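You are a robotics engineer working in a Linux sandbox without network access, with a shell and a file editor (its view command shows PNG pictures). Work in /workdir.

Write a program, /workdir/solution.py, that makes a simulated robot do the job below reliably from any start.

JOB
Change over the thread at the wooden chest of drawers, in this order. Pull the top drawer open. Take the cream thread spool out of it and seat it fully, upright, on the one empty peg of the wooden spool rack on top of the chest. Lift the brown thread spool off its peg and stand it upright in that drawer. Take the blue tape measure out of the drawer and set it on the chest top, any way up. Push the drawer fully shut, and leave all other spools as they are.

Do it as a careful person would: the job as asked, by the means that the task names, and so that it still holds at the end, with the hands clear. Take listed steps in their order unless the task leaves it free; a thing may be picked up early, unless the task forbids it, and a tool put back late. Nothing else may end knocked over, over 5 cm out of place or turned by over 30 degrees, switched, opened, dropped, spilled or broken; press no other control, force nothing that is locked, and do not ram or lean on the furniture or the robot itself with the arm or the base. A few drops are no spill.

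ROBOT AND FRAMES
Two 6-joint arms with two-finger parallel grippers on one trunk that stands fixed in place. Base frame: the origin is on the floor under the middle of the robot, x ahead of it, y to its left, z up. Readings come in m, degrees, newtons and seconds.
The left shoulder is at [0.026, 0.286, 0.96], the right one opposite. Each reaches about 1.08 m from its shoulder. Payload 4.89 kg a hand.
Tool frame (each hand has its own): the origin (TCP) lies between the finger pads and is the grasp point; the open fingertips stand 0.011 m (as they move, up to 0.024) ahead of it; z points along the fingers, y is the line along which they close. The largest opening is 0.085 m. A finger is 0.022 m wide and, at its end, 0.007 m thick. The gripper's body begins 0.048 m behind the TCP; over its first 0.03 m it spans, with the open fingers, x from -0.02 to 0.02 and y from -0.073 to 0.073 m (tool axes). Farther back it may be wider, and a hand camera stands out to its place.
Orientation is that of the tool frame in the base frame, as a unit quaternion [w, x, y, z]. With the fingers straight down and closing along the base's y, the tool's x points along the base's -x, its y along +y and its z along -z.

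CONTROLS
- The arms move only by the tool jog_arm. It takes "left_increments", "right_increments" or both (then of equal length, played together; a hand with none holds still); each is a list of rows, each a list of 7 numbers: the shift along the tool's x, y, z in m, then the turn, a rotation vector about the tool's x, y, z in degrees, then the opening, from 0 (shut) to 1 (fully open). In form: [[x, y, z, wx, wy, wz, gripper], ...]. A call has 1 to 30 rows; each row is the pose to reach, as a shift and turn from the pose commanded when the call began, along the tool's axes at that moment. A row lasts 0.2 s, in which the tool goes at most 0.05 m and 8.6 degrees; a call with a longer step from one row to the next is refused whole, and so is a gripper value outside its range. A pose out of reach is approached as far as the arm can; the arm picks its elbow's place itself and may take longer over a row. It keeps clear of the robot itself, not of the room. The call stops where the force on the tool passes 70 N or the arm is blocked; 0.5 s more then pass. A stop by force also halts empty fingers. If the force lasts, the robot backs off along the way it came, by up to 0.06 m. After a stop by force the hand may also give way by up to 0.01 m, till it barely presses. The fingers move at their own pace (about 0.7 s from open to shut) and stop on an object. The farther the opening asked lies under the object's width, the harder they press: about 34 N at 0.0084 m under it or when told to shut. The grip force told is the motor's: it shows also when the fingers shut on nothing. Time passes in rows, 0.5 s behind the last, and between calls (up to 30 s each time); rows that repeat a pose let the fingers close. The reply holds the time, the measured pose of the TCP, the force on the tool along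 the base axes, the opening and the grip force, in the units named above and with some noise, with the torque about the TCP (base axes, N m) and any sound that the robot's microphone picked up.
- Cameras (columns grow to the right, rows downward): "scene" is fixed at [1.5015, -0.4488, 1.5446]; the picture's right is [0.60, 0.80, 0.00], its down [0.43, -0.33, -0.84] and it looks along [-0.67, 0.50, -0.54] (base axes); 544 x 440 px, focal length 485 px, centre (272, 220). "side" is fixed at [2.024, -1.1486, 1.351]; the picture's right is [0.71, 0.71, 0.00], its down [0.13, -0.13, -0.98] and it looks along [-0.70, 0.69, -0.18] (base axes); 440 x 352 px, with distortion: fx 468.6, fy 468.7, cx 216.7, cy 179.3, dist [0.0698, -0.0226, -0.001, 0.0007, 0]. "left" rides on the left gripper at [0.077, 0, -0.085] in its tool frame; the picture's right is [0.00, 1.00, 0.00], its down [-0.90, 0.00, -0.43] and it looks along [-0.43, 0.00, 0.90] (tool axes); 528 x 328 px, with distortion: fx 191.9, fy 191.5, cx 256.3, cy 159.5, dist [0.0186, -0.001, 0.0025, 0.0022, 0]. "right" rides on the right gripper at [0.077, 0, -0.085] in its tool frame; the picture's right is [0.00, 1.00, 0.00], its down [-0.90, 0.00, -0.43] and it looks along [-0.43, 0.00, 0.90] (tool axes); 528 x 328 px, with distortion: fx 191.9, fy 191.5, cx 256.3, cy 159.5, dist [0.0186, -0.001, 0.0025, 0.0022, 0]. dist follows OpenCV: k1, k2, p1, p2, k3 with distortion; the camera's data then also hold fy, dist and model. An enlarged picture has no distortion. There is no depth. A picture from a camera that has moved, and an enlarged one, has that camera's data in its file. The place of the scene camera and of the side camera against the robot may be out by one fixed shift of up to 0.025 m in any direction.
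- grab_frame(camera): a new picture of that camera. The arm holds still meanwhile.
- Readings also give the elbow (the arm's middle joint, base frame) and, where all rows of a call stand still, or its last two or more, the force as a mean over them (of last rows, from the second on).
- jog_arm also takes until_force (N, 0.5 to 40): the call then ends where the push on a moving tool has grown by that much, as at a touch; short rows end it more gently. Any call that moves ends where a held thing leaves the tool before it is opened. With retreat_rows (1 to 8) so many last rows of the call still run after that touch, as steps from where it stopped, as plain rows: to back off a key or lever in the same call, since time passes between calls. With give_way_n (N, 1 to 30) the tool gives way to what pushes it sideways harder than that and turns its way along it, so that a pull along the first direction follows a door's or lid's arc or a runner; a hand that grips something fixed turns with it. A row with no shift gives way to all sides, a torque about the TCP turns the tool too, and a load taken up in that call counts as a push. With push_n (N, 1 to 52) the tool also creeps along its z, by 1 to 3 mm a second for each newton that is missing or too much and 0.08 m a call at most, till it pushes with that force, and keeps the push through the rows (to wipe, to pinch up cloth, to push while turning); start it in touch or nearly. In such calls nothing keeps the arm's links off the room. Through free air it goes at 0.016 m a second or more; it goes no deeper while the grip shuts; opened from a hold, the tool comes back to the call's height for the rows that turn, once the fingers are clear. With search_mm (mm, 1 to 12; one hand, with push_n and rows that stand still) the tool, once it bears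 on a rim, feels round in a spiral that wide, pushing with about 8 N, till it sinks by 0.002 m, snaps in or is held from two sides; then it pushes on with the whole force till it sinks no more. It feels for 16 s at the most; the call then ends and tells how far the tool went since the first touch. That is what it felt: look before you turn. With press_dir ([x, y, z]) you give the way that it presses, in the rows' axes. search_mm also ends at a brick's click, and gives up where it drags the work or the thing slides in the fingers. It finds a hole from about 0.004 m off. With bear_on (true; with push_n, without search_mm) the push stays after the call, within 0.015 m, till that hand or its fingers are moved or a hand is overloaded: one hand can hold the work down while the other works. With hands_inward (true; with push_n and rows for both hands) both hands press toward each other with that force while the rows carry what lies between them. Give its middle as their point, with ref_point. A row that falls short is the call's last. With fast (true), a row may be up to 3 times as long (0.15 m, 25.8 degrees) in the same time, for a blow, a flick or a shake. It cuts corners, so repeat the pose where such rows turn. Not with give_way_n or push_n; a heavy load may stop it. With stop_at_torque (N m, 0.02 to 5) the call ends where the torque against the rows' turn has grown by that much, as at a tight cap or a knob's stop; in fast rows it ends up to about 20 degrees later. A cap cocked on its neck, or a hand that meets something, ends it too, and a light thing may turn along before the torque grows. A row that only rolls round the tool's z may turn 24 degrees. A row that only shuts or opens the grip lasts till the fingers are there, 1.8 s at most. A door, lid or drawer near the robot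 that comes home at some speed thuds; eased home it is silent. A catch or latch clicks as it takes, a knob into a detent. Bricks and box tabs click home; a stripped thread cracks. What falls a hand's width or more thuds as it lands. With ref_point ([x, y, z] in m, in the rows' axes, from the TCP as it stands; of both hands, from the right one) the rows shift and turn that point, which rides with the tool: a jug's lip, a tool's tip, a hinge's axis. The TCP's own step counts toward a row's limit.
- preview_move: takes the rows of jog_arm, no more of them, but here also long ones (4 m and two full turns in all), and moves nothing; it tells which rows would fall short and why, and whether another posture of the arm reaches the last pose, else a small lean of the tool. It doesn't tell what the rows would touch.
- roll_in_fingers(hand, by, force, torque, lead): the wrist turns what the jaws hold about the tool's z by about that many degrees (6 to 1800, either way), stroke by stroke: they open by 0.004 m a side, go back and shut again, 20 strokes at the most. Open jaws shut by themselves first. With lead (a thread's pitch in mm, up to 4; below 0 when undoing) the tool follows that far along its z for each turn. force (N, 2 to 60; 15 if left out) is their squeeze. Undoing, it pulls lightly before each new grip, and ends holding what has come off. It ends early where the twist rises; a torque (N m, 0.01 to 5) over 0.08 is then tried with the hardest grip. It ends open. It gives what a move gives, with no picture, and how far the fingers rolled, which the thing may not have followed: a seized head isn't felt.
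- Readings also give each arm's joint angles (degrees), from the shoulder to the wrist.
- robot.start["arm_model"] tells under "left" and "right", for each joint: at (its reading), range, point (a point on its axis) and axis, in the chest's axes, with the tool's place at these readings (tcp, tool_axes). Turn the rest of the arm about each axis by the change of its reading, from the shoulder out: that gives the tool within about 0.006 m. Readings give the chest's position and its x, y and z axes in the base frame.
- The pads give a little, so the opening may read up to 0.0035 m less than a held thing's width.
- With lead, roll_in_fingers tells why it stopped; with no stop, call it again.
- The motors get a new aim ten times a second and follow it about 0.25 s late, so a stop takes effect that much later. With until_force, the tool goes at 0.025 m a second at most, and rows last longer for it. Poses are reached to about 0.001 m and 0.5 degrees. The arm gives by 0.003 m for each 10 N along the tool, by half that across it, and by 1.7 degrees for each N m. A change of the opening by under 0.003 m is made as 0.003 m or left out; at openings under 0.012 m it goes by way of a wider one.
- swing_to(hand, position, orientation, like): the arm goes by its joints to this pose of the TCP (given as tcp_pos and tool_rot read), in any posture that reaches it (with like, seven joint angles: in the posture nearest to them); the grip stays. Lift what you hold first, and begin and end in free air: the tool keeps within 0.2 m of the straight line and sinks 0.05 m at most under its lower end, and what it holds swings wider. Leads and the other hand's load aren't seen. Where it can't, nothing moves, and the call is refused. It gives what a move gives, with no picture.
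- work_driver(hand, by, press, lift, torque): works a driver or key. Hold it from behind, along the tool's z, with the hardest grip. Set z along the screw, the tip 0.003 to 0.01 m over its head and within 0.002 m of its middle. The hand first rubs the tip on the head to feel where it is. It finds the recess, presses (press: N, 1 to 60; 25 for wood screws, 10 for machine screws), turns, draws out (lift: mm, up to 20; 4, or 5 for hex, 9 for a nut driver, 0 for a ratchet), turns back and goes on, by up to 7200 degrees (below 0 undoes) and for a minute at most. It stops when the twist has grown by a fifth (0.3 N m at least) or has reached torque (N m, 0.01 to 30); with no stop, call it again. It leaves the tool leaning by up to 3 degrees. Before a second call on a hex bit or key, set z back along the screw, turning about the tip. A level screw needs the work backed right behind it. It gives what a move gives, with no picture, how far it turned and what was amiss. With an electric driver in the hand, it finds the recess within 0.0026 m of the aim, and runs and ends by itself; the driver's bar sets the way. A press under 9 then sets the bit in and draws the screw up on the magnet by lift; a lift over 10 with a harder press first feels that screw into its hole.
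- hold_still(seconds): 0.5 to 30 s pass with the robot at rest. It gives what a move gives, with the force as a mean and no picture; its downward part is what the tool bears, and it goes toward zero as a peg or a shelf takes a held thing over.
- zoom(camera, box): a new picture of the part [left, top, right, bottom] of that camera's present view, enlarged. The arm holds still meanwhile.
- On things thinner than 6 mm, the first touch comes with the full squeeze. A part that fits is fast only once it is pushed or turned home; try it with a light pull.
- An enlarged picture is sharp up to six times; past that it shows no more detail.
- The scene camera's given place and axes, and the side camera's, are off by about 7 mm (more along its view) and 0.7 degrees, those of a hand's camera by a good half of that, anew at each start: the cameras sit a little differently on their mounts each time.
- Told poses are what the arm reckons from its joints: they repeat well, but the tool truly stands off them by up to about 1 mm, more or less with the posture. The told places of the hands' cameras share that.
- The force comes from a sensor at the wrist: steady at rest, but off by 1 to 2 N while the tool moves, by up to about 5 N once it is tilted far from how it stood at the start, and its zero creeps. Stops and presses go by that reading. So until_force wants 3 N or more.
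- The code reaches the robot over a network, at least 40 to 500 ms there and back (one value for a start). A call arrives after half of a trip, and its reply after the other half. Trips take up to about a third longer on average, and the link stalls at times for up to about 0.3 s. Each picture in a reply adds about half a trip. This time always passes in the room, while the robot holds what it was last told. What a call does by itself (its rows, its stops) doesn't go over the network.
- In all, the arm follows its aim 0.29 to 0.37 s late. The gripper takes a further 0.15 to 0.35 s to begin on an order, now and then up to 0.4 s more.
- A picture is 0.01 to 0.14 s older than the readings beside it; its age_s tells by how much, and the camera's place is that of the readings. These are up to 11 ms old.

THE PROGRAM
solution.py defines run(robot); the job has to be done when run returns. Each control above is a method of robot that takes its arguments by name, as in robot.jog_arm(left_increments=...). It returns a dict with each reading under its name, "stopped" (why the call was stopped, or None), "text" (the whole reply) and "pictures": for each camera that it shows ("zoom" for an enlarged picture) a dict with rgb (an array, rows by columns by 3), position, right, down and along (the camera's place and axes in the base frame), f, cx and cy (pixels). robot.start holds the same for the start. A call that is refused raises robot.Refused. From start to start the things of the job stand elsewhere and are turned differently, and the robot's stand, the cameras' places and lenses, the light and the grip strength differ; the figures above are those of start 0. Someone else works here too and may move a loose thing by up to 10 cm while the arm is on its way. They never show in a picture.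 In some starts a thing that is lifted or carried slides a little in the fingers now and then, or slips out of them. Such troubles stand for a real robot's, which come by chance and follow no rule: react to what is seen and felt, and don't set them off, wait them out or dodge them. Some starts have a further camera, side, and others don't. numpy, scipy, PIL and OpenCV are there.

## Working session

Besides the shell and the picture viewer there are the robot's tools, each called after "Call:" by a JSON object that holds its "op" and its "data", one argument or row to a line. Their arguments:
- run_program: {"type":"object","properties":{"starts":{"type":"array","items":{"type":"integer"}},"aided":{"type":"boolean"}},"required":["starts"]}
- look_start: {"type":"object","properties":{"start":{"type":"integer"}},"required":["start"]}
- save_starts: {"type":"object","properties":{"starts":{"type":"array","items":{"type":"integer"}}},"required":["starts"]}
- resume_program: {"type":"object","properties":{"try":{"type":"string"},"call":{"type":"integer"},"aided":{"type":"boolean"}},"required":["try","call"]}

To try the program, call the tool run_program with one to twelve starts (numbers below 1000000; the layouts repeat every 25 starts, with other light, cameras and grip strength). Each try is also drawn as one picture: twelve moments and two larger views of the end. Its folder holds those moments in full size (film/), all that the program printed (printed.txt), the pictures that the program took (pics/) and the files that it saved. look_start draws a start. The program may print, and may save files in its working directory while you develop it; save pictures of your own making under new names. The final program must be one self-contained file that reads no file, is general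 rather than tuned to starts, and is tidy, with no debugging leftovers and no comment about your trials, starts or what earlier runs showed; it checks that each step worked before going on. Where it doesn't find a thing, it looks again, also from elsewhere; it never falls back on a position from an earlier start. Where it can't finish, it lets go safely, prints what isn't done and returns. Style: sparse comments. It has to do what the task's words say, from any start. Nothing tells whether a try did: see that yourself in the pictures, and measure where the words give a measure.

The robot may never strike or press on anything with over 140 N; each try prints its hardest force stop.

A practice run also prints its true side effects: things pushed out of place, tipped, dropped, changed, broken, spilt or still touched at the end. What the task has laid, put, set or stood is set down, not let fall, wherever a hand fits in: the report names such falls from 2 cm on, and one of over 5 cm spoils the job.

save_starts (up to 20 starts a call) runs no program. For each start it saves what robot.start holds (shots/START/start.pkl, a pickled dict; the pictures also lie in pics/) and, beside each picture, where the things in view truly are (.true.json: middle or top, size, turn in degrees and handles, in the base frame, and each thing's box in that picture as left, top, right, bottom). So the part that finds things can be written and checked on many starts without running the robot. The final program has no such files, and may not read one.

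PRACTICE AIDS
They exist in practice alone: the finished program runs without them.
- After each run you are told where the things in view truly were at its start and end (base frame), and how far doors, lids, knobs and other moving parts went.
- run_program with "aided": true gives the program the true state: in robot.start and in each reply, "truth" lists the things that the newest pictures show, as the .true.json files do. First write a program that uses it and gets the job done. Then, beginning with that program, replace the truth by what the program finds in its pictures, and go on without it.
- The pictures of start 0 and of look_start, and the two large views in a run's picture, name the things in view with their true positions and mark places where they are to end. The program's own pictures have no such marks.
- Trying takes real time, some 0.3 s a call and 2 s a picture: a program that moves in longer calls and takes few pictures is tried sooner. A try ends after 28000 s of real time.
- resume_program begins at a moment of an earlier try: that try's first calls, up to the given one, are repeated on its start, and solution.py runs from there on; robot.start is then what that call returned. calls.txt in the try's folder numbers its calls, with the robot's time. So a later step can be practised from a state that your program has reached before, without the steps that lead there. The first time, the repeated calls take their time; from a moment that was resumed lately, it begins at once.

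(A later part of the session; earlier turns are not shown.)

Call:
{"op": "run_program", "data": {
  "starts": [157,158,159,160,161,162,163,164,165,166,167,168]
}}

```text
start 157: the program ran to its end; ended at 291 s after 110 calls; force stops 0; side effects: none; picture: runs/032_start157/film.png
truly, at the start (base frame, m): top notions chest drawer middle [0.797, 0.051, 0.81], slid to 0.0 (shut 0.0, open 0.343); free peg top [0.904, 0.33, 0.962], turned -135.0 degrees; thread spool middle [1.019, 0.151, 0.989], turned -135.0 degrees; notions chest top top [0.845, 0.004, 0.95], turned -135.0 degrees; measuring jug middle [0.704, -0.138, 1.022], turned -135.0 degrees
truly, at the end (base frame, m): top notions chest drawer middle [0.797, 0.051, 0.81], slid to -0.0 (shut 0.0, open 0.343); thread spool middle [0.906, 0.33, 0.989], turned -5.0 degrees; free peg top [0.904, 0.33, 0.962], turned -135.0 degrees; thread spool middle [0.821, -0.059, 0.796], turned 99.0 degrees; tape measure middle [0.833, 0.226, 0.983], turned 16.0 degrees; notions chest top top [0.845, 0.004, 0.95], turned -135.0 degrees; measuring jug middle [0.704, -0.138, 1.022], turned -135.0 degrees
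truly, parts that move: top notions chest drawer slides from 0 (shut) to 343 (open) mm: 0 at the start, 0 to 343 on the way, -0 at the end; second notions chest drawer slides from 0 (shut) to 343 (open) mm: 0 at the start, 0 to 0 on the way, 0 at the end
Done.

start 158: the program ran to its end; ended at 414 s after 167 calls; force stops 0; side effects: none; picture: runs/032_start158/film.png
truly, at the start (base frame, m): top notions chest drawer middle [1.0, 0.228, 0.81], slid to 0.0 (shut 0.0, open 0.343); free peg top [0.727, 0.106, 0.962], turned 0.0 degrees; thread spool middle [0.773, 0.314, 0.989], turned 0.0 degrees; notions chest top top [1.0, 0.295, 0.95], turned 0.0 degrees; thread spool middle [0.727, 0.262, 0.989], turned 0.0 degrees; thread spool middle [0.727, 0.21, 0.989], turned 0.0 degrees; thread spool middle [0.727, 0.314, 0.989], turned 0.0 degrees; thread spool middle [0.727, 0.158, 0.989], turned 0.0 degrees; thread spool middle [0.773, 0.262, 0.989], turned 0.0 degrees; thread spool middle [0.773, 0.21, 0.989], turned 0.0 degrees; spool rack middle [0.75, 0.21, 0.975], turned 0.0 degrees; thread spool middle [0.773, 0.158, 0.989], turned 0.0 degrees; thread spool middle [0.773, 0.106, 0.989], turned 0.0 degrees
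truly, at the end (base frame, m): top notions chest drawer middle [1.0, 0.228, 0.81], slid to -0.0 (shut 0.0, open 0.343); thread spool middle [0.726, 0.106, 0.989], turned -43.0 degrees; free peg top [0.727, 0.106, 0.962], turned 0.0 degrees; thread spool middle [0.703, 0.262, 0.796], turned -74.0 degrees; tape measure middle [0.661, 0.13, 0.983], turned -135.0 degrees; notions chest top top [1.0, 0.295, 0.95], turned 0.0 degrees; thread spool middle [0.727, 0.262, 0.989], turned 0.0 degrees; thread spool middle [0.727, 0.21, 0.989], turned 0.0 degrees; thread spool middle [0.727, 0.314, 0.989], turned 0.0 degrees; thread spool middle [0.727, 0.158, 0.989], turned 0.0 degrees; thread spool middle [0.773, 0.262, 0.989], turned 0.0 degrees; thread spool middle [0.773, 0.21, 0.989], turned 0.0 degrees; spool rack middle [0.75, 0.21, 0.975], turned 0.0 degrees; thread spool middle [0.773, 0.158, 0.989], turned 0.0 degrees; thread spool middle [0.773, 0.106, 0.989], turned 0.0 degrees
truly, parts that move: top notions chest drawer slides from 0 (shut) to 343 (open) mm: 0 at the start, 0 to 343 on the way, -0 at the end; second notions chest drawer slides from 0 (shut) to 343 (open) mm: 0 at the start, 0 to 0 on the way, 0 at the end
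stow brown: the left arm was stopped: stopped in row 22 (left hand): the held thing left the tool; the commanded pose is now the measured one
lay out tape: the right arm was stopped: stopped in row 6 (right hand): the held thing left the tool; the commanded pose is now the measured one
Done.

start 159: the program ran to its end; ended at 307 s after 100 calls; force stops 0; side effects: none; picture: runs/032_start159/film.png
truly, at the start (base frame, m): top notions chest drawer middle [0.797, 0.051, 0.81], slid to 0.0 (shut 0.0, open 0.343); free peg top [0.904, 0.33, 0.962], turned -135.0 degrees; thread spool middle [1.019, 0.151, 0.989], turned -135.0 degrees; notions chest top top [0.845, 0.004, 0.95], turned -135.0 degrees; measuring jug middle [0.704, -0.138, 1.022], turned -135.0 degrees
truly, at the end (base frame, m): top notions chest drawer middle [0.797, 0.051, 0.81], slid to -0.0 (shut 0.0, open 0.343); thread spool middle [0.905, 0.33, 0.989], turned 33.0 degrees; free peg top [0.904, 0.33, 0.962], turned -135.0 degrees; thread spool middle [0.822, -0.059, 0.796], turned 100.0 degrees; tape measure middle [0.828, 0.219, 0.983], turned -105.0 degrees; notions chest top top [0.845, 0.004, 0.95], turned -135.0 degrees; measuring jug middle [0.704, -0.138, 1.022], turned -135.0 degrees
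truly, parts that move: top notions chest drawer slides from 0 (shut) to 343 (open) mm: 0 at the start, 0 to 343 on the way, -0 at the end; second notions chest drawer slides from 0 (shut) to 343 (open) mm: 0 at the start, 0 to 0 on the way, 0 at the end
Done.

start 160: the program ran to its end; ended at 336 s after 127 calls; force stops 0; side effects: none; picture: runs/032_start160/film.png
truly, at the start (base frame, m): top notions chest drawer middle [0.797, 0.051, 0.81], slid to 0.0 (shut 0.0, open 0.343); free peg top [0.904, 0.33, 0.962], turned -135.0 degrees; thread spool middle [1.019, 0.151, 0.989], turned -135.0 degrees; notions chest top top [0.845, 0.004, 0.95], turned -135.0 degrees; measuring jug middle [0.704, -0.138, 1.022], turned -135.0 degrees
truly, at the end (base frame, m): top notions chest drawer middle [0.797, 0.051, 0.81], slid to 0.0 (shut 0.0, open 0.343); thread spool middle [0.904, 0.33, 0.989], turned 155.0 degrees; free peg top [0.904, 0.33, 0.962], turned -135.0 degrees; thread spool middle [0.807, -0.072, 0.796], turned 105.0 degrees; tape measure middle [0.834, 0.227, 0.983], turned -165.0 degrees; notions chest top top [0.845, 0.004, 0.95], turned -135.0 degrees; measuring jug middle [0.704, -0.138, 1.022], turned -135.0 degrees
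truly, parts that move: top notions chest drawer slides from 0 (shut) to 343 (open) mm: 0 at the start, 0 to 343 on the way, 0 at the end; second notions chest drawer slides from 0 (shut) to 343 (open) mm: 0 at the start, 0 to 0 on the way, 0 at the end
lay out tape: the left arm was stopped: stopped in row 8 (left hand): the held thing left the tool; the commanded pose is now the measured one
Done.

start 161: the program ran to its end; ended at 447 s after 180 calls; force stops 0; side effects: spool brown tipped; picture: runs/032_start161/film.png
truly, at the start (base frame, m): top notions chest drawer middle [1.0, 0.228, 0.81], slid to 0.0 (shut 0.0, open 0.343); free peg top [0.727, 0.106, 0.962], turned 0.0 degrees; thread spool middle [0.773, 0.314, 0.989], turned 0.0 degrees; notions chest top top [1.0, 0.295, 0.95], turned 0.0 degrees
truly, at the end (base frame, m): top notions chest drawer middle [1.0, 0.228, 0.81], slid to -0.0 (shut 0.0, open 0.343); thread spool middle [0.727, 0.106, 0.989], turned -137.0 degrees; free peg top [0.727, 0.106, 0.962], turned 0.0 degrees; thread spool middle [0.759, 0.323, 0.796], turned 41.0 degrees; tape measure middle [0.659, 0.13, 0.983], turned -150.0 degrees; notions chest top top [1.0, 0.295, 0.95], turned 0.0 degrees
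truly, parts that move: top notions chest drawer slides from 0 (shut) to 343 (open) mm: 0 at the start, 0 to 343 on the way, -0 at the end; second notions chest drawer slides from 0 (shut) to 343 (open) mm: 0 at the start, 0 to 0 on the way, 0 at the end
stow brown: the left arm was stopped: stopped in row 14 (left hand): the held thing left the tool; the commanded pose is now the measured one
lay out tape: the right arm was stopped: stopped in row 9 (right hand): the held thing left the tool; the commanded pose is now the measured one
Done.

start 162: the program ran to its end; ended at 284 s after 97 calls; force stops 0; side effects: none; picture: runs/032_start162/film.png
truly, at the start (base frame, m): top notions chest drawer middle [0.797, 0.051, 0.81], slid to 0.0 (shut 0.0, open 0.343); free peg top [0.904, 0.33, 0.962], turned -135.0 degrees; thread spool middle [1.019, 0.151, 0.989], turned -135.0 degrees; notions chest top top [0.845, 0.004, 0.95], turned -135.0 degrees; measuring jug middle [0.704, -0.138, 1.022], turned -135.0 degrees
truly, at the end (base frame, m): top notions chest drawer middle [0.797, 0.051, 0.81], slid to 0.0 (shut 0.0, open 0.343); thread spool middle [0.904, 0.33, 0.989], turned -89.0 degrees; free peg top [0.904, 0.33, 0.962], turned -135.0 degrees; thread spool middle [0.877, -0.001, 0.796], turned 105.0 degrees; tape measure middle [0.833, 0.227, 0.983], turned -165.0 degrees; notions chest top top [0.845, 0.004, 0.95], turned -135.0 degrees; measuring jug middle [0.704, -0.138, 1.022], turned -135.0 degrees
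truly, parts that move: top notions chest drawer slides from 0 (shut) to 343 (open) mm: 0 at the start, 0 to 343 on the way, 0 at the end; second notions chest drawer slides from 0 (shut) to 343 (open) mm: 0 at the start, 0 to 0 on the way, 0 at the end
Done.

start 163: the program ran to its end; ended at 296 s after 114 calls; force stops 0; side effects: none; picture: runs/032_start163/film.png
truly, at the start (base frame, m): top notions chest drawer middle [1.0, 0.228, 0.81], slid to 0.0 (shut 0.0, open 0.343); free peg top [0.727, 0.106, 0.962], turned 0.0 degrees; thread spool middle [0.773, 0.314, 0.989], turned 0.0 degrees; notions chest top top [1.0, 0.295, 0.95], turned 0.0 degrees
truly, at the end (base frame, m): top notions chest drawer middle [1.0, 0.228, 0.81], slid to 0.0 (shut 0.0, open 0.343); thread spool middle [0.727, 0.106, 0.989], turned 33.0 degrees; free peg top [0.727, 0.106, 0.962], turned 0.0 degrees; thread spool middle [0.701, 0.223, 0.796], turned -65.0 degrees; tape measure middle [0.661, 0.251, 0.983], turned 91.0 degrees; notions chest top top [1.0, 0.295, 0.95], turned 0.0 degrees
truly, parts that move: top notions chest drawer slides from 0 (shut) to 343 (open) mm: 0 at the start, 0 to 343 on the way, 0 at the end; second notions chest drawer slides from 0 (shut) to 343 (open) mm: 0 at the start, 0 to 0 on the way, 0 at the end
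Done.

start 164: the program ran to its end; ended at 275 s after 99 calls; force stops 0; side effects: none; picture: runs/032_start164/film.png
truly, at the start (base frame, m): top notions chest drawer middle [0.797, 0.051, 0.81], slid to 0.0 (shut 0.0, open 0.343); free peg top [0.904, 0.33, 0.962], turned -135.0 degrees; thread spool middle [1.019, 0.151, 0.989], turned -135.0 degrees; notions chest top top [0.845, 0.004, 0.95], turned -135.0 degrees; measuring jug middle [0.704, -0.138, 1.022], turned -135.0 degrees; thread spool middle [0.872, 0.298, 0.989], turned -135.0 degrees
truly, at the end (base frame, m): top notions chest drawer middle [0.797, 0.051, 0.81], slid to 0.0 (shut 0.0, open 0.343); thread spool middle [0.905, 0.33, 0.989], turned -91.0 degrees; free peg top [0.904, 0.33, 0.962], turned -135.0 degrees; thread spool middle [0.807, -0.072, 0.796], turned 106.0 degrees; tape measure middle [0.834, 0.227, 0.983], turned 15.0 degrees; notions chest top top [0.845, 0.004, 0.95], turned -135.0 degrees; measuring jug middle [0.704, -0.138, 1.022], turned -135.0 degrees; thread spool middle [0.872, 0.298, 0.989], turned -135.0 degrees
truly, parts that move: top notions chest drawer slides from 0 (shut) to 343 (open) mm: 0 at the start, 0 to 343 on the way, 0 at the end; second notions chest drawer slides from 0 (shut) to 343 (open) mm: 0 at the start, 0 to 0 on the way, 0 at the end
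Done.

start 165: the program ran to its end; ended at 317 s after 127 calls; force stops 0; side effects: none; picture: runs/032_start165/film.png
truly, at the start (base frame, m): top notions chest drawer middle [0.797, 0.051, 0.81], slid to 0.0 (shut 0.0, open 0.343); free peg top [0.904, 0.33, 0.962], turned -135.0 degrees; thread spool middle [1.019, 0.151, 0.989], turned -135.0 degrees; notions chest top top [0.845, 0.004, 0.95], turned -135.0 degrees; measuring jug middle [0.704, -0.138, 1.022], turned -135.0 degrees
truly, at the end (base frame, m): top notions chest drawer middle [0.797, 0.051, 0.81], slid to 0.0 (shut 0.0, open 0.343); thread spool middle [0.904, 0.33, 0.989], turned -99.0 degrees; free peg top [0.904, 0.33, 0.962], turned -135.0 degrees; thread spool middle [0.807, -0.072, 0.796], turned 99.0 degrees; tape measure middle [0.834, 0.227, 0.983], turned -119.0 degrees; notions chest top top [0.845, 0.004, 0.95], turned -135.0 degrees; measuring jug middle [0.704, -0.138, 1.022], turned -135.0 degrees
truly, parts that move: top notions chest drawer slides from 0 (shut) to 343 (open) mm: 0 at the start, 0 to 343 on the way, 0 at the end; second notions chest drawer slides from 0 (shut) to 343 (open) mm: 0 at the start, 0 to 0 on the way, 0 at the end
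seat cream: the left arm was stopped: stopped in row 7 (left hand): the held thing left the tool; the commanded pose is now the measured one
Done.

start 166: the program ran to its end; ended at 256 s after 99 calls; force stops 0; side effects: none; picture: runs/032_start166/film.png
truly, at the start (base frame, m): top notions chest drawer middle [0.797, 0.051, 0.81], slid to -0.0 (shut 0.0, open 0.343); free peg top [0.904, 0.33, 0.962], turned -135.0 degrees; thread spool middle [1.019, 0.151, 0.989], turned -135.0 degrees; notions chest top top [0.845, 0.004, 0.95], turned -135.0 degrees; measuring jug middle [0.704, -0.138, 1.022], turned -135.0 degrees
truly, at the end (base frame, m): top notions chest drawer middle [0.797, 0.051, 0.81], slid to -0.0 (shut 0.0, open 0.343); thread spool middle [0.903, 0.33, 0.989], turned -26.0 degrees; free peg top [0.904, 0.33, 0.962], turned -135.0 degrees; thread spool middle [0.822, -0.058, 0.796], turned 116.0 degrees; tape measure middle [0.833, 0.227, 0.983], turned 16.0 degrees; notions chest top top [0.845, 0.004, 0.95], turned -135.0 degrees; measuring jug middle [0.704, -0.138, 1.022], turned -135.0 degrees
truly, parts that move: top notions chest drawer slides from 0 (shut) to 343 (open) mm: -0 at the start, -0 to 343 on the way, -0 at the end; second notions chest drawer slides from 0 (shut) to 343 (open) mm: 0 at the start, 0 to 0 on the way, 0 at the end
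Done.

start 167: the program ran to its end; ended at 290 s after 102 calls; force stops 0; side effects: none; picture: runs/032_start167/film.png
truly, at the start (base frame, m): top notions chest drawer middle [0.797, 0.051, 0.81], slid to 0.0 (shut 0.0, open 0.343); free peg top [0.904, 0.33, 0.962], turned -135.0 degrees; thread spool middle [1.019, 0.151, 0.989], turned -135.0 degrees; notions chest top top [0.845, 0.004, 0.95], turned -135.0 degrees; measuring jug middle [0.704, -0.138, 1.022], turned -135.0 degrees
truly, at the end (base frame, m): top notions chest drawer middle [0.797, 0.051, 0.81], slid to 0.0 (shut 0.0, open 0.343); thread spool middle [0.904, 0.331, 0.989], turned -8.0 degrees; free peg top [0.904, 0.33, 0.962], turned -135.0 degrees; thread spool middle [0.82, -0.057, 0.796], turned 104.0 degrees; tape measure middle [0.834, 0.227, 0.983], turned -61.0 degrees; notions chest top top [0.845, 0.004, 0.95], turned -135.0 degrees; measuring jug middle [0.704, -0.138, 1.022], turned -135.0 degrees
truly, parts that move: top notions chest drawer slides from 0 (shut) to 343 (open) mm: 0 at the start, 0 to 343 on the way, 0 at the end; second notions chest drawer slides from 0 (shut) to 343 (open) mm: 0 at the start, 0 to 0 on the way, 0 at the end
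Done.

start 168: the program ran to its end; ended at 325 s after 118 calls; force stops 0; side effects: none; picture: runs/032_start168/film.png
truly, at the start (base frame, m): top notions chest drawer middle [0.9, 0.228, 0.81], slid to 0.0 (shut 0.0, open 0.343); free peg top [0.627, 0.106, 0.962], turned 0.0 degrees; thread spool middle [0.673, 0.314, 0.989], turned 0.0 degrees; notions chest top top [0.9, 0.295, 0.95], turned 0.0 degrees; thread spool middle [0.627, 0.262, 0.989], turned 0.0 degrees; thread spool middle [0.627, 0.21, 0.989], turned 0.0 degrees; thread spool middle [0.627, 0.314, 0.989], turned 0.0 degrees; thread spool middle [0.627, 0.158, 0.989], turned 0.0 degrees; thread spool middle [0.673, 0.262, 0.989], turned 0.0 degrees; thread spool middle [0.673, 0.21, 0.989], turned 0.0 degrees; thread spool middle [0.673, 0.158, 0.989], turned 0.0 degrees; spool rack middle [0.65, 0.21, 0.975], turned 0.0 degrees; thread spool middle [0.673, 0.106, 0.989], turned 0.0 degrees
truly, at the end (base frame, m): top notions chest drawer middle [0.9, 0.228, 0.81], slid to 0.0 (shut 0.0, open 0.343); thread spool middle [0.628, 0.107, 0.989], turned -170.0 degrees; free peg top [0.627, 0.106, 0.962], turned 0.0 degrees; thread spool middle [0.739, 0.302, 0.796], turned -50.0 degrees; tape measure middle [0.56, 0.13, 0.983], turned 165.0 degrees; notions chest top top [0.9, 0.295, 0.95], turned 0.0 degrees; thread spool middle [0.627, 0.262, 0.989], turned 0.0 degrees; thread spool middle [0.627, 0.21, 0.989], turned 0.0 degrees; thread spool middle [0.627, 0.314, 0.989], turned 0.0 degrees; thread spool middle [0.627, 0.158, 0.989], turned 0.0 degrees; thread spool middle [0.673, 0.262, 0.989], turned 0.0 degrees; thread spool middle [0.673, 0.21, 0.989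], turned 0.0 degrees; thread spool middle [0.673, 0.158, 0.989], turned 0.0 degrees; spool rack middle [0.65, 0.21, 0.975], turned 0.0 degrees; thread spool middle [0.673, 0.106, 0.989], turned 0.0 degrees
truly, parts that move: top notions chest drawer slides from 0 (shut) to 343 (open) mm: 0 at the start, 0 to 343 on the way, 0 at the end; second notions chest drawer slides from 0 (shut) to 343 (open) mm: 0 at the start, 0 to 0 on the way, 0 at the end
Done.
```

```bash
cd /workdir; ls; ls runs 2>/dev/null | tail -5; cat lg.sh; wc -l src/*
```

```text
build.py
e1.py
e10.py
e11.py
e12.py
e13.py
e14.py
e2.py
e3.py
e4.py
e5.py
e6.py
e7.py
e8.py
e9.py
ed.py
lg.sh
lib.py
mont.py
old
pics
runs
shots
solution.py
src
start0
summ.py
t1.py
t10.py
t11.py
t12.py
t13.py
t14.py
t15.py
t16.py
t17.py
t18.py
t19.py
t2.py
t20.py
t21.py
t22.py
t23.py
t24.py
t25.py
t26.py
t27.py
t28.py
t29.py
t3.py
t30.py
t31.py
t32.py
t33.py
t34.py
t35.py
t36.py
t37.py
t38.py
t39.py
t4.py
t40.py
t41.py
t42.py
t43.py
t44.py
t45.py
t46.py
t47.py
t48.py
t49.py
t5.py
t50.py
t51.py
t52.py
t53.py
t54.py
t55.py
t56.py
t57.py
t58.py
t59.py
t6.py
t60.py
t61.py
t62.py
t63.py
t64.py
t65.py
t66.py
t67.py
t68.py
t69.py
t7.py
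t70.py
t71.py
t72.py
t8.py
t9.py
v
x1.py
x2.py
032_start164
032_start165
032_start166
032_start167
032_start168
#!/bin/bash
grep -vE " view | route | jog |vantage|tapefit|^    [0-9]:" runs/$1/log.txt | cut -c1-${2:-170}
   50 src/0_const.py
  102 src/a_kin.py
   66 src/b_view.py
   71 src/c_world.py
  224 src/d_chest.py
  386 src/e_things.py
  193 src/f_arm.py
  742 src/g_job.py
   57 src/z_debug.py
 1891 total
```

```bash
cd /workdir; ./lg.sh 032_start161 200; ls runs/032_start161 runs/032_start161/film; cat runs/032_start161/printed.txt
```

```text
[1 0 11] rough F(1.0205,0.3046,0.00) F(0.7646,0.2136,0.51)
[6 12 34] overview F(0.9830,0.3033,2.00) F(0.7474,0.2160,0.57)
[10 23 48] calibrated left None
[13 29 59] calibrated left None
[17 40 76] calibrated left None
[20 45 86] calibrated left [ 0.0036 -0.0031 -0.0019  0.0016 -0.0007  0.0095]
[20 45 87] rack F(0.7505,0.2100,-0.06) [0.915  0.9746 0.9693] 
[20 45 87] chest F(1.0002,0.2954,0.00) 0.5000 0.8400
[20 45 87] pegs {0} 9 0.1181 0.2926
[20 45 87] knob [   -inf    -inf -2.7367    -inf] right -1 [-0.      0.9397 -0.342 ]
[25 63 104] knob offset -0.0025
[31 90 156] slid 0.3504
[37 100 173] calibrated right None
[41 110 191] calibrated right None
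[45 123 210] calibrated right [ 0.0014  0.0018  0.0158 -0.002   0.0067 -0.0004]
[45 123 211] rack F(0.7491,0.2106,0.07) [1.1958 1.2399 1.2283] 
[48 128 218] hidden 0.0335 1.0000
[51 132 227] hidden 0.0167 0.4426
[54 135 235] hidden 0.0144 0.0455
[57 138 241] hidden 0.0144 0.0215
[57 138 251] survey 
    T([ 0.8271 -0.1862  0.769 ],h0.0541,c[0.58 0.56 0.43])
    T([ 0.8   -0.104  0.769],h0.0423,c[0.75 0.46 0.32])
    T([ 0.9   -0.104  0.769],h0.0424,c[0.51 0.45 0.56])
    T([ 1.0001 -0.1039  0.769 ],h0.0423,c[0.75 0.68 0.3 ])
    T([ 1.1002 -0.1037  0.769 ],h0.0425,c[0.28 0.48 0.47])
    T([ 1.2007 -0.1036  0.769 ],h0.0422,c[0.69 0.47 0.5 ])
    T([ 0.8903 -0.1838  0.769 ],h0.0670,yaw103.0)
[57 138 256] plan -13.2081 right 25 [-0.0085  0.      0.0301] [ 0.2988 -0.2989 -0.9063] False
[61 165 284] again T([ 0.8271 -0.1862  0.769 ],h0.0540,c[0.75 0.69 0.55]) T([ 0.8272 -0.1859  0.769 ],h0.0540,c[0.75 0.69 0.55])
[65 172 294] gripped 0.0288 [ 2.4 -1.   1. ] [0.0008 0.0002 0.0005]
[66 175 298] bring [-0.2739 -0.1888  0.962 ] -5.6478 [ 0.3237 -0.2717 -0.9063]
[68 179 306] rack again F(0.7491,0.2106,0.07) F(0.7503,0.2099,-0.01) [5 6 7 8 9] 4
[71 187 320] lowered [ 0.0003 -0.0003  0.    ] [ 0.9 -0.5  0.9]
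[81 206 350] rack F(0.7494,0.2101,0.06) [1.22   1.286  1.2653] 
[81 206 350] seated [-0.0002  0.0003  0.    ]
[81 206 357] plan -14.8713 left -10 [0.0024 0.     0.0188] [ 0.1422 -0.0996 -0.9848] False
[85 223 374] again T([0.7722 0.3133 0.962 ],h0.0540,c[0.34 0.23 0.15]) T([0.7735 0.3138 0.962 ],h0.0540,c[0.34 0.23 0.15])
[88 229 381] gripped 0.0288 [-0.4 -0.4  0.7] [-0.0001 -0.      0.0005]
[89 231 386] bring [-0.298  -0.3355  0.769 ] -7.1063 [ 0.1736 -0.     -0.9848]
[90 235 393] TROUBLE the left arm was stopped: stopped in row 14 (left hand): the held thing left the tool; the commanded pose is now the measured one 
[98 248 414] rack F(0.7495,0.2101,0.05) [1.2152 1.2687 1.2357] 
[101 252 420] hidden 0.0335 1.0000
[104 256 426] hidden 0.0167 0.4474
[107 259 432] hidden 0.0144 0.0455
[110 262 437] hidden 0.0144 0.0215
[110 262 446] survey 
    T([ 0.7732 -0.1508  0.769 ],h0.0552,c[0.41 0.29 0.23])
    T([ 0.8006 -0.1042  0.769 ],h0.0435,c[0.77 0.48 0.31])
    T([ 0.9003 -0.1043  0.769 ],h0.0443,c[0.46 0.4  0.51])
    T([ 0.9997 -0.1043  0.769 ],h0.0445,c[0.73 0.67 0.3 ])
    T([ 1.0988 -0.1042  0.769 ],h0.0454,c[0.26 0.46 0.44])
    T([ 1.198 -0.104  0.769],h0.0456,c[0.66 0.45 0.48])
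    T([ 0.8908 -0.1838  0.769 ],h0.0670,yaw104.1)
[110 262 452] plan -1.9779 right 10 [-0.0024  0.      0.0188] [-0.1423 -0.0996 -0.9848] False
[113 284 474] again T([ 0.7732 -0.1508  0.769 ],h0.0540,c[0.31 0.19 0.12]) T([ 0.7729 -0.1504  0.769 ],h0.0540,c[0.31 0.19 0.12])
[117 292 484] gripped 0.0288 [ 0.3  0.6 -0.2] [-0.0002  0.0002  0.0005]
[118 295 489] bring [-0.24   -0.3155  0.769 ] 2.2562 [-0.1677  0.0449 -0.9848]
[122 304 508] lowered [-0.0003 -0.0001  0.0004] [-0.3  0.5  1.1]
[125 308 516] placed T([ 0.7602 -0.0201  0.769 ],h0.0540,c[0.31 0.19 0.12]) T([ 0.7591 -0.0202  0.769 ],h0.0540,c[0.31 0.19 0.12])
[125 308 519] plan -1.0070 right 30 [-0.0028  0.      0.0048] [ 0.122  -0.4849 -0.866 ] False
[128 318 533] again T([ 0.8908 -0.1838  0.769 ],h0.0670,yaw104.1) T([ 0.8907 -0.1844  0.769 ],h0.0670,yaw102.8)
[132 326 546] gripped 0.0320 [ 2.3 -0.1  0.5] [ 0.0001  0.0001 -0.0004]
[133 328 550] TROUBLE the right arm was stopped: stopped in row 9 (right hand): the held thing left the tool; the commanded pose is now the measured one 
[142 344 579] rack F(0.7498,0.2097,0.01) [1.22   1.3206 1.3245] 
[145 348 586] hidden 0.0407 1.0000
[148 352 593] hidden 0.0191 0.4378
[151 354 599] hidden 0.0144 0.0263
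[154 358 607] hidden 0.0096 0.0144
[154 358 618] survey 
    T([ 0.8002 -0.1046  0.769 ],h0.0434,c[0.74 0.49 0.36])
    T([ 0.9    -0.1042  0.769 ],h0.0432,c[0.37 0.3  0.45])
    T([ 0.7591 -0.0206  0.769 ],h0.0542,c[0.43 0.33 0.24])
    T([ 0.9996 -0.1042  0.769 ],h0.0438,c[0.76 0.68 0.31])
    T([ 1.0991 -0.1038  0.769 ],h0.0439,c[0.26 0.45 0.43])
    T([ 1.1988 -0.1036  0.769 ],h0.0440,c[0.71 0.49 0.53])
    T([ 0.8959 -0.1931  0.769 ],h0.0670,yaw96.7)
[154 358 621] plan -5.5502 right -20 [0.0019 0.     0.0052] [ 0.0396 -0.3397 -0.9397] False
[157 376 643] again T([ 0.8959 -0.1931  0.769 ],h0.0670,yaw96.7) T([ 0.8949 -0.1946  0.769 ],h0.0670,yaw96.8)
[161 385 654] gripped 0.0320 [1.9 0.2 1. ] [ 0.0002 -0.0003  0.0009]
[162 388 660] bring [-0.34  -0.165  0.95 ] 4.9915 [ 0.2962  0.171  -0.9397]
[165 399 679] lowered [0.0002 0.0001 0.0055] [-0.7  0.  -1.8]
[168 403 687] placed T([0.6602 0.1304 0.95  ],h0.0670,yaw-150.0) T([0.6568 0.1291 0.95  ],h0.0670,yaw210.9)
[168 403 687] knob [   -inf    -inf -2.4367    -inf] right -1 [-0.      0.9397 -0.342 ]
[171 411 699] knob offset 0.0002
[177 438 744] slid -0.0050
runs/032_start161:
calls.txt
film
film.png
log.txt
pics
printed.txt
solution.py
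views.pkl

runs/032_start161/film:
00_0s.png
01_29s.png
02_46s.png
03_74s.png
04_90s.png
05_118s.png
06_155s.png
07_197s.png
08_245s.png
09_313s.png
10_374s.png
11_447s.png
stow brown: the left arm was stopped: stopped in row 14 (left hand): the held thing left the tool; the commanded pose is now the measured one
lay out tape: the right arm was stopped: stopped in row 9 (right hand): the held thing left the tool; the commanded pose is now the measured one
Done.
```

```bash
cd /workdir; cat src/g_job.py | sed -n 1,380p
```

```text
def merit(room):
    """Rises with the room to spare, steeply where there is little."""
    return np.where(room > 0.001, -0.04 / (np.abs(room) + 0.001), -np.inf)


def spread(arm, spots, bonus):
    """A goal: a few of the best spots, well apart and near the arm, with a bonus for each spot and heading."""
    kept = []
    for i in np.argsort(8 * np.linalg.norm(spots - arm.kin.foot, axis=1) - bonus):
        if len(kept) < 14 and all(np.linalg.norm(spots[i] - spots[k]) > 0.05 for k in kept):
            kept.append(i)
    return spots[kept], np.tile(bonus[kept, None], 24)


def halo(point, radius):
    return point + radius * np.array(list(itertools.product((-1, 1), repeat=3)))


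def rise_over(feet):
    return np.where(feet[..., 2:] < RIM_Z, 0.125, 0.078) * UP


def gather(things, solids):
    for thing in things:
        thing.add_to(solids)
    return solids


class Room:
    """What is known of the chest and the things at it."""

    def __init__(self):
        self.chest = self.rack = self.free_peg = self.brown_peg = None
        self.out = 0.0
        self.racked, self.loose, self.reels = {}, {FLOOR_Z: [], TOP_Z: []}, []

    def peg(self, index):
        return self.rack.at(PEGS[index] + UP * RACK_Z)

    def knob(self, side, out):
        return self.chest.at(side * KNOB_U, KNOB_V - out, KNOB_Z)

    def top(self):
        return self.chest.area(TOP_HALF, TOP_Z)

    def drawer(self, back=INSIDE_V[1]):
        front, back = INSIDE_V[0] - self.out, back - self.out
        return self.chest.area((INSIDE_U, (back - front) / 2), FLOOR_Z, v=(front + back) / 2)

    def open_part(self):
        return self.drawer(self.out - TOP_HALF[1])

    def in_sight(self, eyes, points, margin=0.012):
        """Whether the drawer's walls and the chest's top leave these points in sight."""
        def crosses(area):
            sight = eyes - points
            return area.covers(points + sight * (area.z - points[..., 2:]) / sight[..., 2:])

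        rim = self.drawer().raised(RIM_Z - FLOOR_Z, -margin)
        slot = self.open_part().raised(TOP_Z - BOARD - FLOOR_Z, (1, -margin))
        return (points[..., 2] > RIM_Z) | crosses(rim) & crosses(slot) & ~crosses(self.top().raised(0, margin))

    def furniture(self, out):
        solids, (half_u, half_v), both = Solids(), TOP_HALF, np.array([-1, 1])

        def block(*spans):
            low, high = np.sort(spans).T
            solids.box(self.chest.at((low + high) / 2), (high - low) / 2, self.chest.yaw)

        solids.box(*BEAM)
        solids.post(np.zeros(3), 0.05, 2.0)
        block(both * half_u, both * half_v, (TOP_Z - BOARD, TOP_Z if self.racked else TOP_Z + 0.17))
        block(both * half_u, (FRONT_V, half_v), (0, 0.735))
        block(both * half_u, (INSIDE_V[1] - out, half_v), (0, TOP_Z - BOARD))
        block(both * FRONT_U, (FRONT_V - out, INSIDE_V[0] - WALL - out), (0.735, TOP_Z - BOARD))
        block(both * INSIDE_U, (FRONT_V - out, INSIDE_V[0] - out), (0.735, RIM_Z))
        block(both * INSIDE_U, (FRONT_V - out, 0), (0.735, FLOOR_Z))
        for side in both:
            block((side * INSIDE_U, side * (INSIDE_U + WALL)), (FRONT_V - out, 0), (0.735, RIM_Z))
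            block((side * INSIDE_U, side * half_u), (FRONT_V, half_v), (0, TOP_Z - BOARD))
        # Keep out of where a wall may be behind, low furniture ahead, and tall things at the end away from the rack.
        block(both * 3, (half_v + 0.13, 1), (0, 3))
        block(both * 3, (-3, -0.72), (0, 0.8))
        if self.rack:
            far = -np.sign(self.chest.local(self.rack.origin)[0])
            block((far * 0.1, far * half_u), (-0.1, half_v), (TOP_Z, TOP_Z + 0.16))
            block((far * 0.48, far * 2), (-0.08, 1), (0, 1.33))
            solids.box(self.rack.at(0, 0, TOP_Z), (*RACK_HALF, RACK_Z - TOP_Z), self.rack.yaw)
            for peg in set(range(len(PEGS))) - set(self.racked):
                solids.post(self.peg(peg), 0.003, PEG_H)
        return solids

    def solids(self, but=None):
        solids = self.furniture(self.out)
        for side in (-1, 1):
            solids.post(self.knob(side, self.out) - UP * KNOB_WIDTH / 2, KNOB_WIDTH / 2, KNOB_WIDTH)
        things = itertools.chain(self.racked.values(), *self.loose.values())
        return gather((thing for thing in things if not thing.same(but)), solids)

    def note(self, thing):
        self.loose[FLOOR_Z if thing.foot[2] < RIM_Z else TOP_Z].append(thing)

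    def forget(self, thing):
        self.racked = {peg: other for peg, other in self.racked.items() if not other.same(thing)}
        self.loose = {z: [other for other in things if not other.same(thing)] for z, things in self.loose.items()}


class Scout(Room):
    """Finds things with the cameras."""

    def __init__(self, robot):
        super().__init__()
        self.link = Link(robot)
        self.arms = left, right = [Arm(self.link, name) for name in ("left", "right")]
        left.other, right.other = right, left
        self.arm = self.grain = None
        self.fresh, self.looked, self.overviews = {}, [], []

    def use(self, arm):
        if self.arm not in (None, arm):
            self.arm.travel(*self.arm.home, self.solids())
        self.arm = arm

    def use_nearest(self, point):
        if self.arm is None or not len(self.arm.load):
            self.use(min(self.arms, key=lambda arm: np.linalg.norm((arm.kin.foot - point)[:2])))

    def look_at(self, points):
        """An enlarged view; of the drawer, only what shows through its opening counts."""
        view = self.arm.look(points)
        if points[:, 2].mean() < RIM_Z:
            px = np.mgrid[:view.size[0]:4, :view.size[1]:4].T + 1.5
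            inside = self.in_sight(view.origin, view.hit(px, UP * FLOOR_Z), 0.003)
            view.clear &= cv2.resize(inside.astype(np.uint8), view.size.tolist())
        return view

    def look_over(self, area, points):
        """Enlarged views of the points in the two halves of an area."""
        return [self.look_at(points[side * area.frame.local(points)[:, 0] > -0.07]) for side in (-1, 1)]

    def vantage(self, eye_area, points, visited, weights=None, variety=1.0):
        """Goes to the place in this area that shows most of these points and differs from the earlier ones."""
        arm, eyes = self.arm, eye_area.points(max(eye_area.half.min() / 1.2, 0.07))
        rot = attitudes(self.chest.yaw + np.radians(np.arange(0, 360, 22.5)), (5, 20, 35, 50, 65))
        in_sight = np.repeat(self.in_sight(eyes[:, None], points, 0.003), len(rot), 0)
        eyes, rot = np.repeat(eyes, len(rot), 0), np.tile(rot, (len(eyes), 1, 1))
        pos, axes = eyes - rot @ arm.mount[0], rot @ arm.mount[1]
        x, y, depth = np.moveaxis((points - eyes[:, None]) @ axes, -1, 0)
        shown = in_sight & (np.abs(x) < 1.25 * depth) & (y > -0.75 * depth) & (y < 0.18 * depth)
        score = 8 * np.average(shown, 1, weights) - 0.6 * arm.effort(pos, rot)
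        for earlier, share in ((visited, 1), (self.looked, 0.5)):
            score += share * np.min([np.minimum(10 * np.linalg.norm(eyes - eye, axis=1), 2)
                                     + variety * np.minimum(np.linalg.norm(rotv(rot @ attitude.T), axis=1), variety)
                                     for eye, attitude in earlier] or [0], 0)
        solids = self.solids()
        keep = np.argsort(-score - 100 * (arm.kin.solve(pos, rot)[2] > 0.15))[:600]
        score = score[keep] + 0.5 * merit(arm.clearance(pos[keep], rot[keep], solids, FULL_GAP, arm.load) - 0.01)
        if not np.isfinite(score.max()):
            raise OutOfReach("there is no place to look from")
        best = keep[score.argmax()]
        dbg("vantage", arm.name, self.chest.local(eyes[best]), score.max())
        visited.append((eyes[best], rot[best]))
        self.looked.append(visited[-1])
        if not len(arm.load):
            arm.fingers(FULL_GAP)
        arm.travel(pos[best], rot[best], solids)

    def glimpse_chest(self):
        """The chest and its rack, to within a few centimetres, from the fixed camera."""
        view = self.link.picture("scene")
        for arm in self.arms:
            view.hide(arm.parked[0], arm.parked[1] + 0.015)
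        places = search_chest(view)
        rack = fit_rack(find_discs(view, places[0][1].area(TOP_HALF + 0.3, RACK_Z + SPOOL_H)), places[0][1].yaw)

        def bears_rack(chest):
            return rack and chest.area(TOP_HALF, 0).covers(rack.origin) and abs(math.sin(rack.yaw - chest.yaw)) < 0.05

        return max(places, key=lambda place: place[0] * (3 if bears_rack(place[1]) else 1))[1], rack

    def find_chest(self):
        """Finds the chest roughly with the fixed camera, then exactly with a hand's."""
        self.use(None)
        self.chest, self.rack, self.racked = *self.glimpse_chest(), {}
        dbg("rough", self.chest, self.rack)
        self.use_nearest((self.rack or self.chest).origin)
        points = self.top().points(0.1)
        if self.rack:
            points = np.r_[points, self.rack.area(RACK_HALF, RACK_Z).points(0.05)]
        self.vantage(self.chest.area((0.55, 0.2), TOP_Z + 0.5, v=-0.2), points, [])
        view = self.arm.look()
        self.chest = search_chest(view, self.chest)[0][1]
        ends = self.top().raised(RACK_Z + SPOOL_H - TOP_Z)
        tops = np.concatenate([find_discs(half, ends) for half in self.look_over(ends, ends.points(0.1))])
        self.rack = fit_rack(tops, self.chest.yaw)
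        dbg("overview", self.chest, self.rack)
        if self.rack is None:
            raise Trouble("the spool rack was not found")
        self.racked = {peg: Thing(self.peg(peg)) for peg in range(len(PEGS))}
        closer = self.survey_rack()
        self.overviews = [self.arm.corrected(view)]
        self.chest = search_chest(self.overviews[0], self.chest)[0][1]
        self.chest, (ends_agree, sides_agree) = fit_chest(self.chest, self.overviews + closer, 0.024)
        dbg("chest", self.chest, ends_agree, sides_agree)
        if ends_agree < 0.25 or sides_agree < 0.55:
            raise Trouble("the chest's top was not made out")

    def find_pegs(self):
        self.survey_rack()
        empty = set(range(len(PEGS))) - set(self.racked)
        ranking = sorted((unlike(spool.colour, BROWN), peg) for peg, spool in self.racked.items())
        (best, brown), (second, _) = ranking[:2]
        dbg("pegs", empty, brown, best, second)
        if len(empty) != 1 or best > min(0.35, second - 0.04):
            raise Trouble("the rack does not show a brown spool and one empty peg")
        self.free_peg, self.brown_peg = empty.pop(), brown

    def survey_rack(self, spools=len(PEGS) - 1):
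        """Looks at the rack from several sides, which also tells how the hand's camera sits on its mount."""
        arm, z, visited, views, close = self.arm, RACK_Z + SPOOL_H, [], [], []
        if "rack" in self.fresh and arm.eye_error is not None:
            return self.fresh["rack"]

        def refit(pictures, margin):
            area = self.rack.area(np.add(RACK_HALF, margin), z)
            tops = np.concatenate([find_discs(view, area) for view in pictures])
            self.rack = fit_rack(tops, self.rack.yaw) or self.rack
            return tops, pegs_under(self.rack, tops)

        for _ in range(6):
            self.vantage(self.rack.area(0.25, RACK_Z + 0.3), self.rack.at(PEGS * 1.7 + UP * z), visited,
                         variety=2.5 if arm.eye_error is None else 1.0)
            views.append(arm.look())
            refit(views, 0.11)
            close.append(arm.look(self.rack.area(RACK_HALF, z - 0.01).points(1)))
            if arm.eye_error is None:
                arm.eye_error = calibrate(close, self.rack)
                dbg("calibrated", arm.name, arm.eye_error)
                views, close = ([arm.corrected(view) for view in pictures] for pictures in (views, close))
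            if arm.eye_error is not None and len(close) > 1:
                tops, pegs = refit(close, 0.035)
                if len(set(pegs) - {-1}) >= spools:
                    break
        else:
            raise Trouble("the spool rack was not made out")
        arm.tint = wood_tint(views, self.top())
        middles = {peg: np.median(tops[pegs == peg], 0) for peg in set(pegs.tolist()) - {-1}}
        self.racked = {peg: Thing(top - UP * SPOOL_H, colour=side_colour(close, top)) for peg, top in middles.items()}
        dbg("rack", self.rack, arm.tint, self.racked)
        self.fresh["rack"] = views
        return views

    def survey(self, level):
        """Looks over the drawer's floor or the chest's top, and notes what stands on it."""
        if level.z in self.fresh:
            return self.fresh[level.z]
        self.use_nearest(level.middle)
        self.survey_rack()
        points, views = np.concatenate([level.raised(rise, -0.015).points(0.04) for rise in (0, 0.06)]), []
        eyes = self.open_part().raised(0.4, (-0.03, -0.075)) if level.z == FLOOR_Z else level.raised(0.4, -0.03)
        times, first_rays, visited = np.zeros(len(points)), np.zeros_like(points), []
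        while len(visited) < 4 and (np.mean(times < 1) > 0.01 or np.mean(times < 2) > 0.15):
            self.vantage(eyes, points, visited, 0.2 ** np.minimum(times, 2))
            views += self.look_over(level, points)
            rays = unit(points - views[-1].origin)
            anew = dot(rays, first_rays) < 0.98
            anew &= views[-1].shows(points) | views[-2].shows(points)
            first_rays[anew & (times == 0)] = rays[anew & (times == 0)]
            times += anew
            dbg("hidden", np.mean(times < 1), np.mean(times < 2))
        for spool in self.racked.values():
            spool.hide_in(views)
        tape = find_tape(views, level)
        self.loose[level.z], self.fresh[level.z] = find_spools(views, level) + [tape] * bool(tape), views
        dbg("survey", self.loose[level.z])
        for thing in self.loose[level.z]:
            thing.hide_in(views)
        return views

    def search_spool(self, colour, height=SPOOL_H):
        """The spool or reel of this colour, standing or lying; reels that stand in their places are passed over."""
        for level in (self.drawer(), self.top()):
            views = self.survey(level)
            spools = [thing for thing in self.loose[level.z] if thing.yaw is None
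                      and abs(thing.length - height) < 0.0065 and not any(map(thing.same, self.reels))]
            best = min(spools, default=None,
                       key=lambda spool: unlike(spool.colour, colour) + 15 * abs(spool.length - height))
            if best and unlike(best.colour, colour) < 0.36:
                return upright(best.foot, height, colour)
            lying = find_lying(views, level, colour, height)
            if lying:
                self.note(lying)
                return lying
        raise Trouble("the spool was not found")

    def rack_grain(self):
        """The grain of the thread on the rack's spools, all the way round."""
        self.use_nearest(self.rack.origin)
        self.survey_rack()
        spools, grain = [spool for peg, spool in self.racked.items() if peg != self.free_peg], 0
        for u, v in ((-0.18, -0.1), (0, -0.25), (0.18, -0.1), (0.18, 0.1), (0, 0.25), (-0.18, 0.1)):
            eyes = self.rack.area(0.035, RACK_Z + 0.19, u, v)
            spools.sort(key=lambda spool: np.linalg.norm(spool.top - eyes.middle))
            with contextlib.suppress(OutOfReach):
                self.vantage(eyes, np.array([spool.middle for spool in spools[:5]]), [])
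                for spool in sorted(spools[:5], key=lambda spool: unlike(spool.colour, (1, 1, 1)))[:3]:
                    view = self.arm.look(halo(spool.middle, 0.022), shots=2)
                    for other in self.racked.values():
                        if np.linalg.norm(other.top - view.origin) < np.linalg.norm(spool.top - view.origin):
                            other.hide_in([view])
                    for top in find_discs(view, Area(spool.top, 0.012)):
                        grain += thread_grain(view, top - UP * SPOOL_H / 2, UP, self.rack.axes[:, 0])
        if np.ndim(grain) == 0:
            raise Trouble("the thread on the rack was not made out")
        return grain

    def tell_ends(self, spool):
        """A fallen spool, turned so that the end taken for its top is its top."""
        if self.grain is None and not spool.is_reel():
            self.grain = self.rack_grain()
        self.use_nearest(spool.foot)
        self.survey_rack()
        points, visited, sightings, votes = halo(spool.middle, 0.022), [], [], 0
        while len(visited) < 5 and abs(votes) < 3:
            self.vantage(Area(spool.foot + UP * 0.24, 0.13), points, visited)
            view = self.arm.look(points, shots=4)
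            seen = find_lying([view], Area(spool.foot, 0.02), spool.colour, spool.length)
            if spool.same(seen):
                sightings.append((view, fit_closely(view, seen.turned_like(spool))))
                votes = top_evidence(sightings, self.grain)
            dbg("ends", spool, seen, votes)
        return spool.turned(math.pi * (votes < 0))

    def search_tape(self):
        for level in (self.drawer(), self.top()):
            self.survey(level)
            for thing in self.loose[level.z]:
                if thing.yaw is not None and not thing.lying:
                    return thing
        raise Trouble("the tape measure was not found")

    def see_again(self, thing):
        """The thing as it shows from close by; None if it is not about there."""
        view, near = self.look_at(halo(thing.middle, 0.05)), Area(thing.foot, 0.06)
        if thing.yaw is None:
            tops = find_discs(view, Area(thing.top, 0.03))
            return next(filter(thing.same, (upright(top - UP * thing.length, thing.length, thing.colour)
                                            for top in tops)), None)
        if thing.lying:
            now = find_lying([view], near, thing.colour, thing.length)
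        else:
            now = find_tape([view], near, [thing.flat])
        return now and now.turned_like(thing)

    def check_around(self, foot):
        """Makes sure that nothing unknown has come to stand near this spot of the drawer."""
        view, near = self.look_at(halo(foot, 0.09)), Area(foot, 0.09)
        known = gather(self.loose[FLOOR_Z], Solids())
        for point in [spool.middle for spool in find_spools([view], near)] + [dark_blue_patch(view, near)]:
            if point is not None and known.distance(point[None]) > 0.015:
                dbg("unknown", point)
                raise Trouble("something in the drawer has been moved")


class Handler(Scout):
    """Takes things and sets them down. A goal is a method that tells spots, and a bonus for each spot and heading."""

    def __init__(self, robot):
        super().__init__(robot)
        self.held, self.way_back, self.fallen = None, None, False

    def headings(self, bonus):
        return self.chest.yaw + np.tile(np.linspace(0, 2 * math.pi, bonus.shape[1], endpoint=False), len(bonus))

    def onto_peg(self, *_):
        """The empty peg; headings at which the fingers would hide the rack from the camera count less."""
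        spot = self.peg(self.free_peg)
        bearing = math.atan2(*(self.rack.origin - spot)[1::-1])
```

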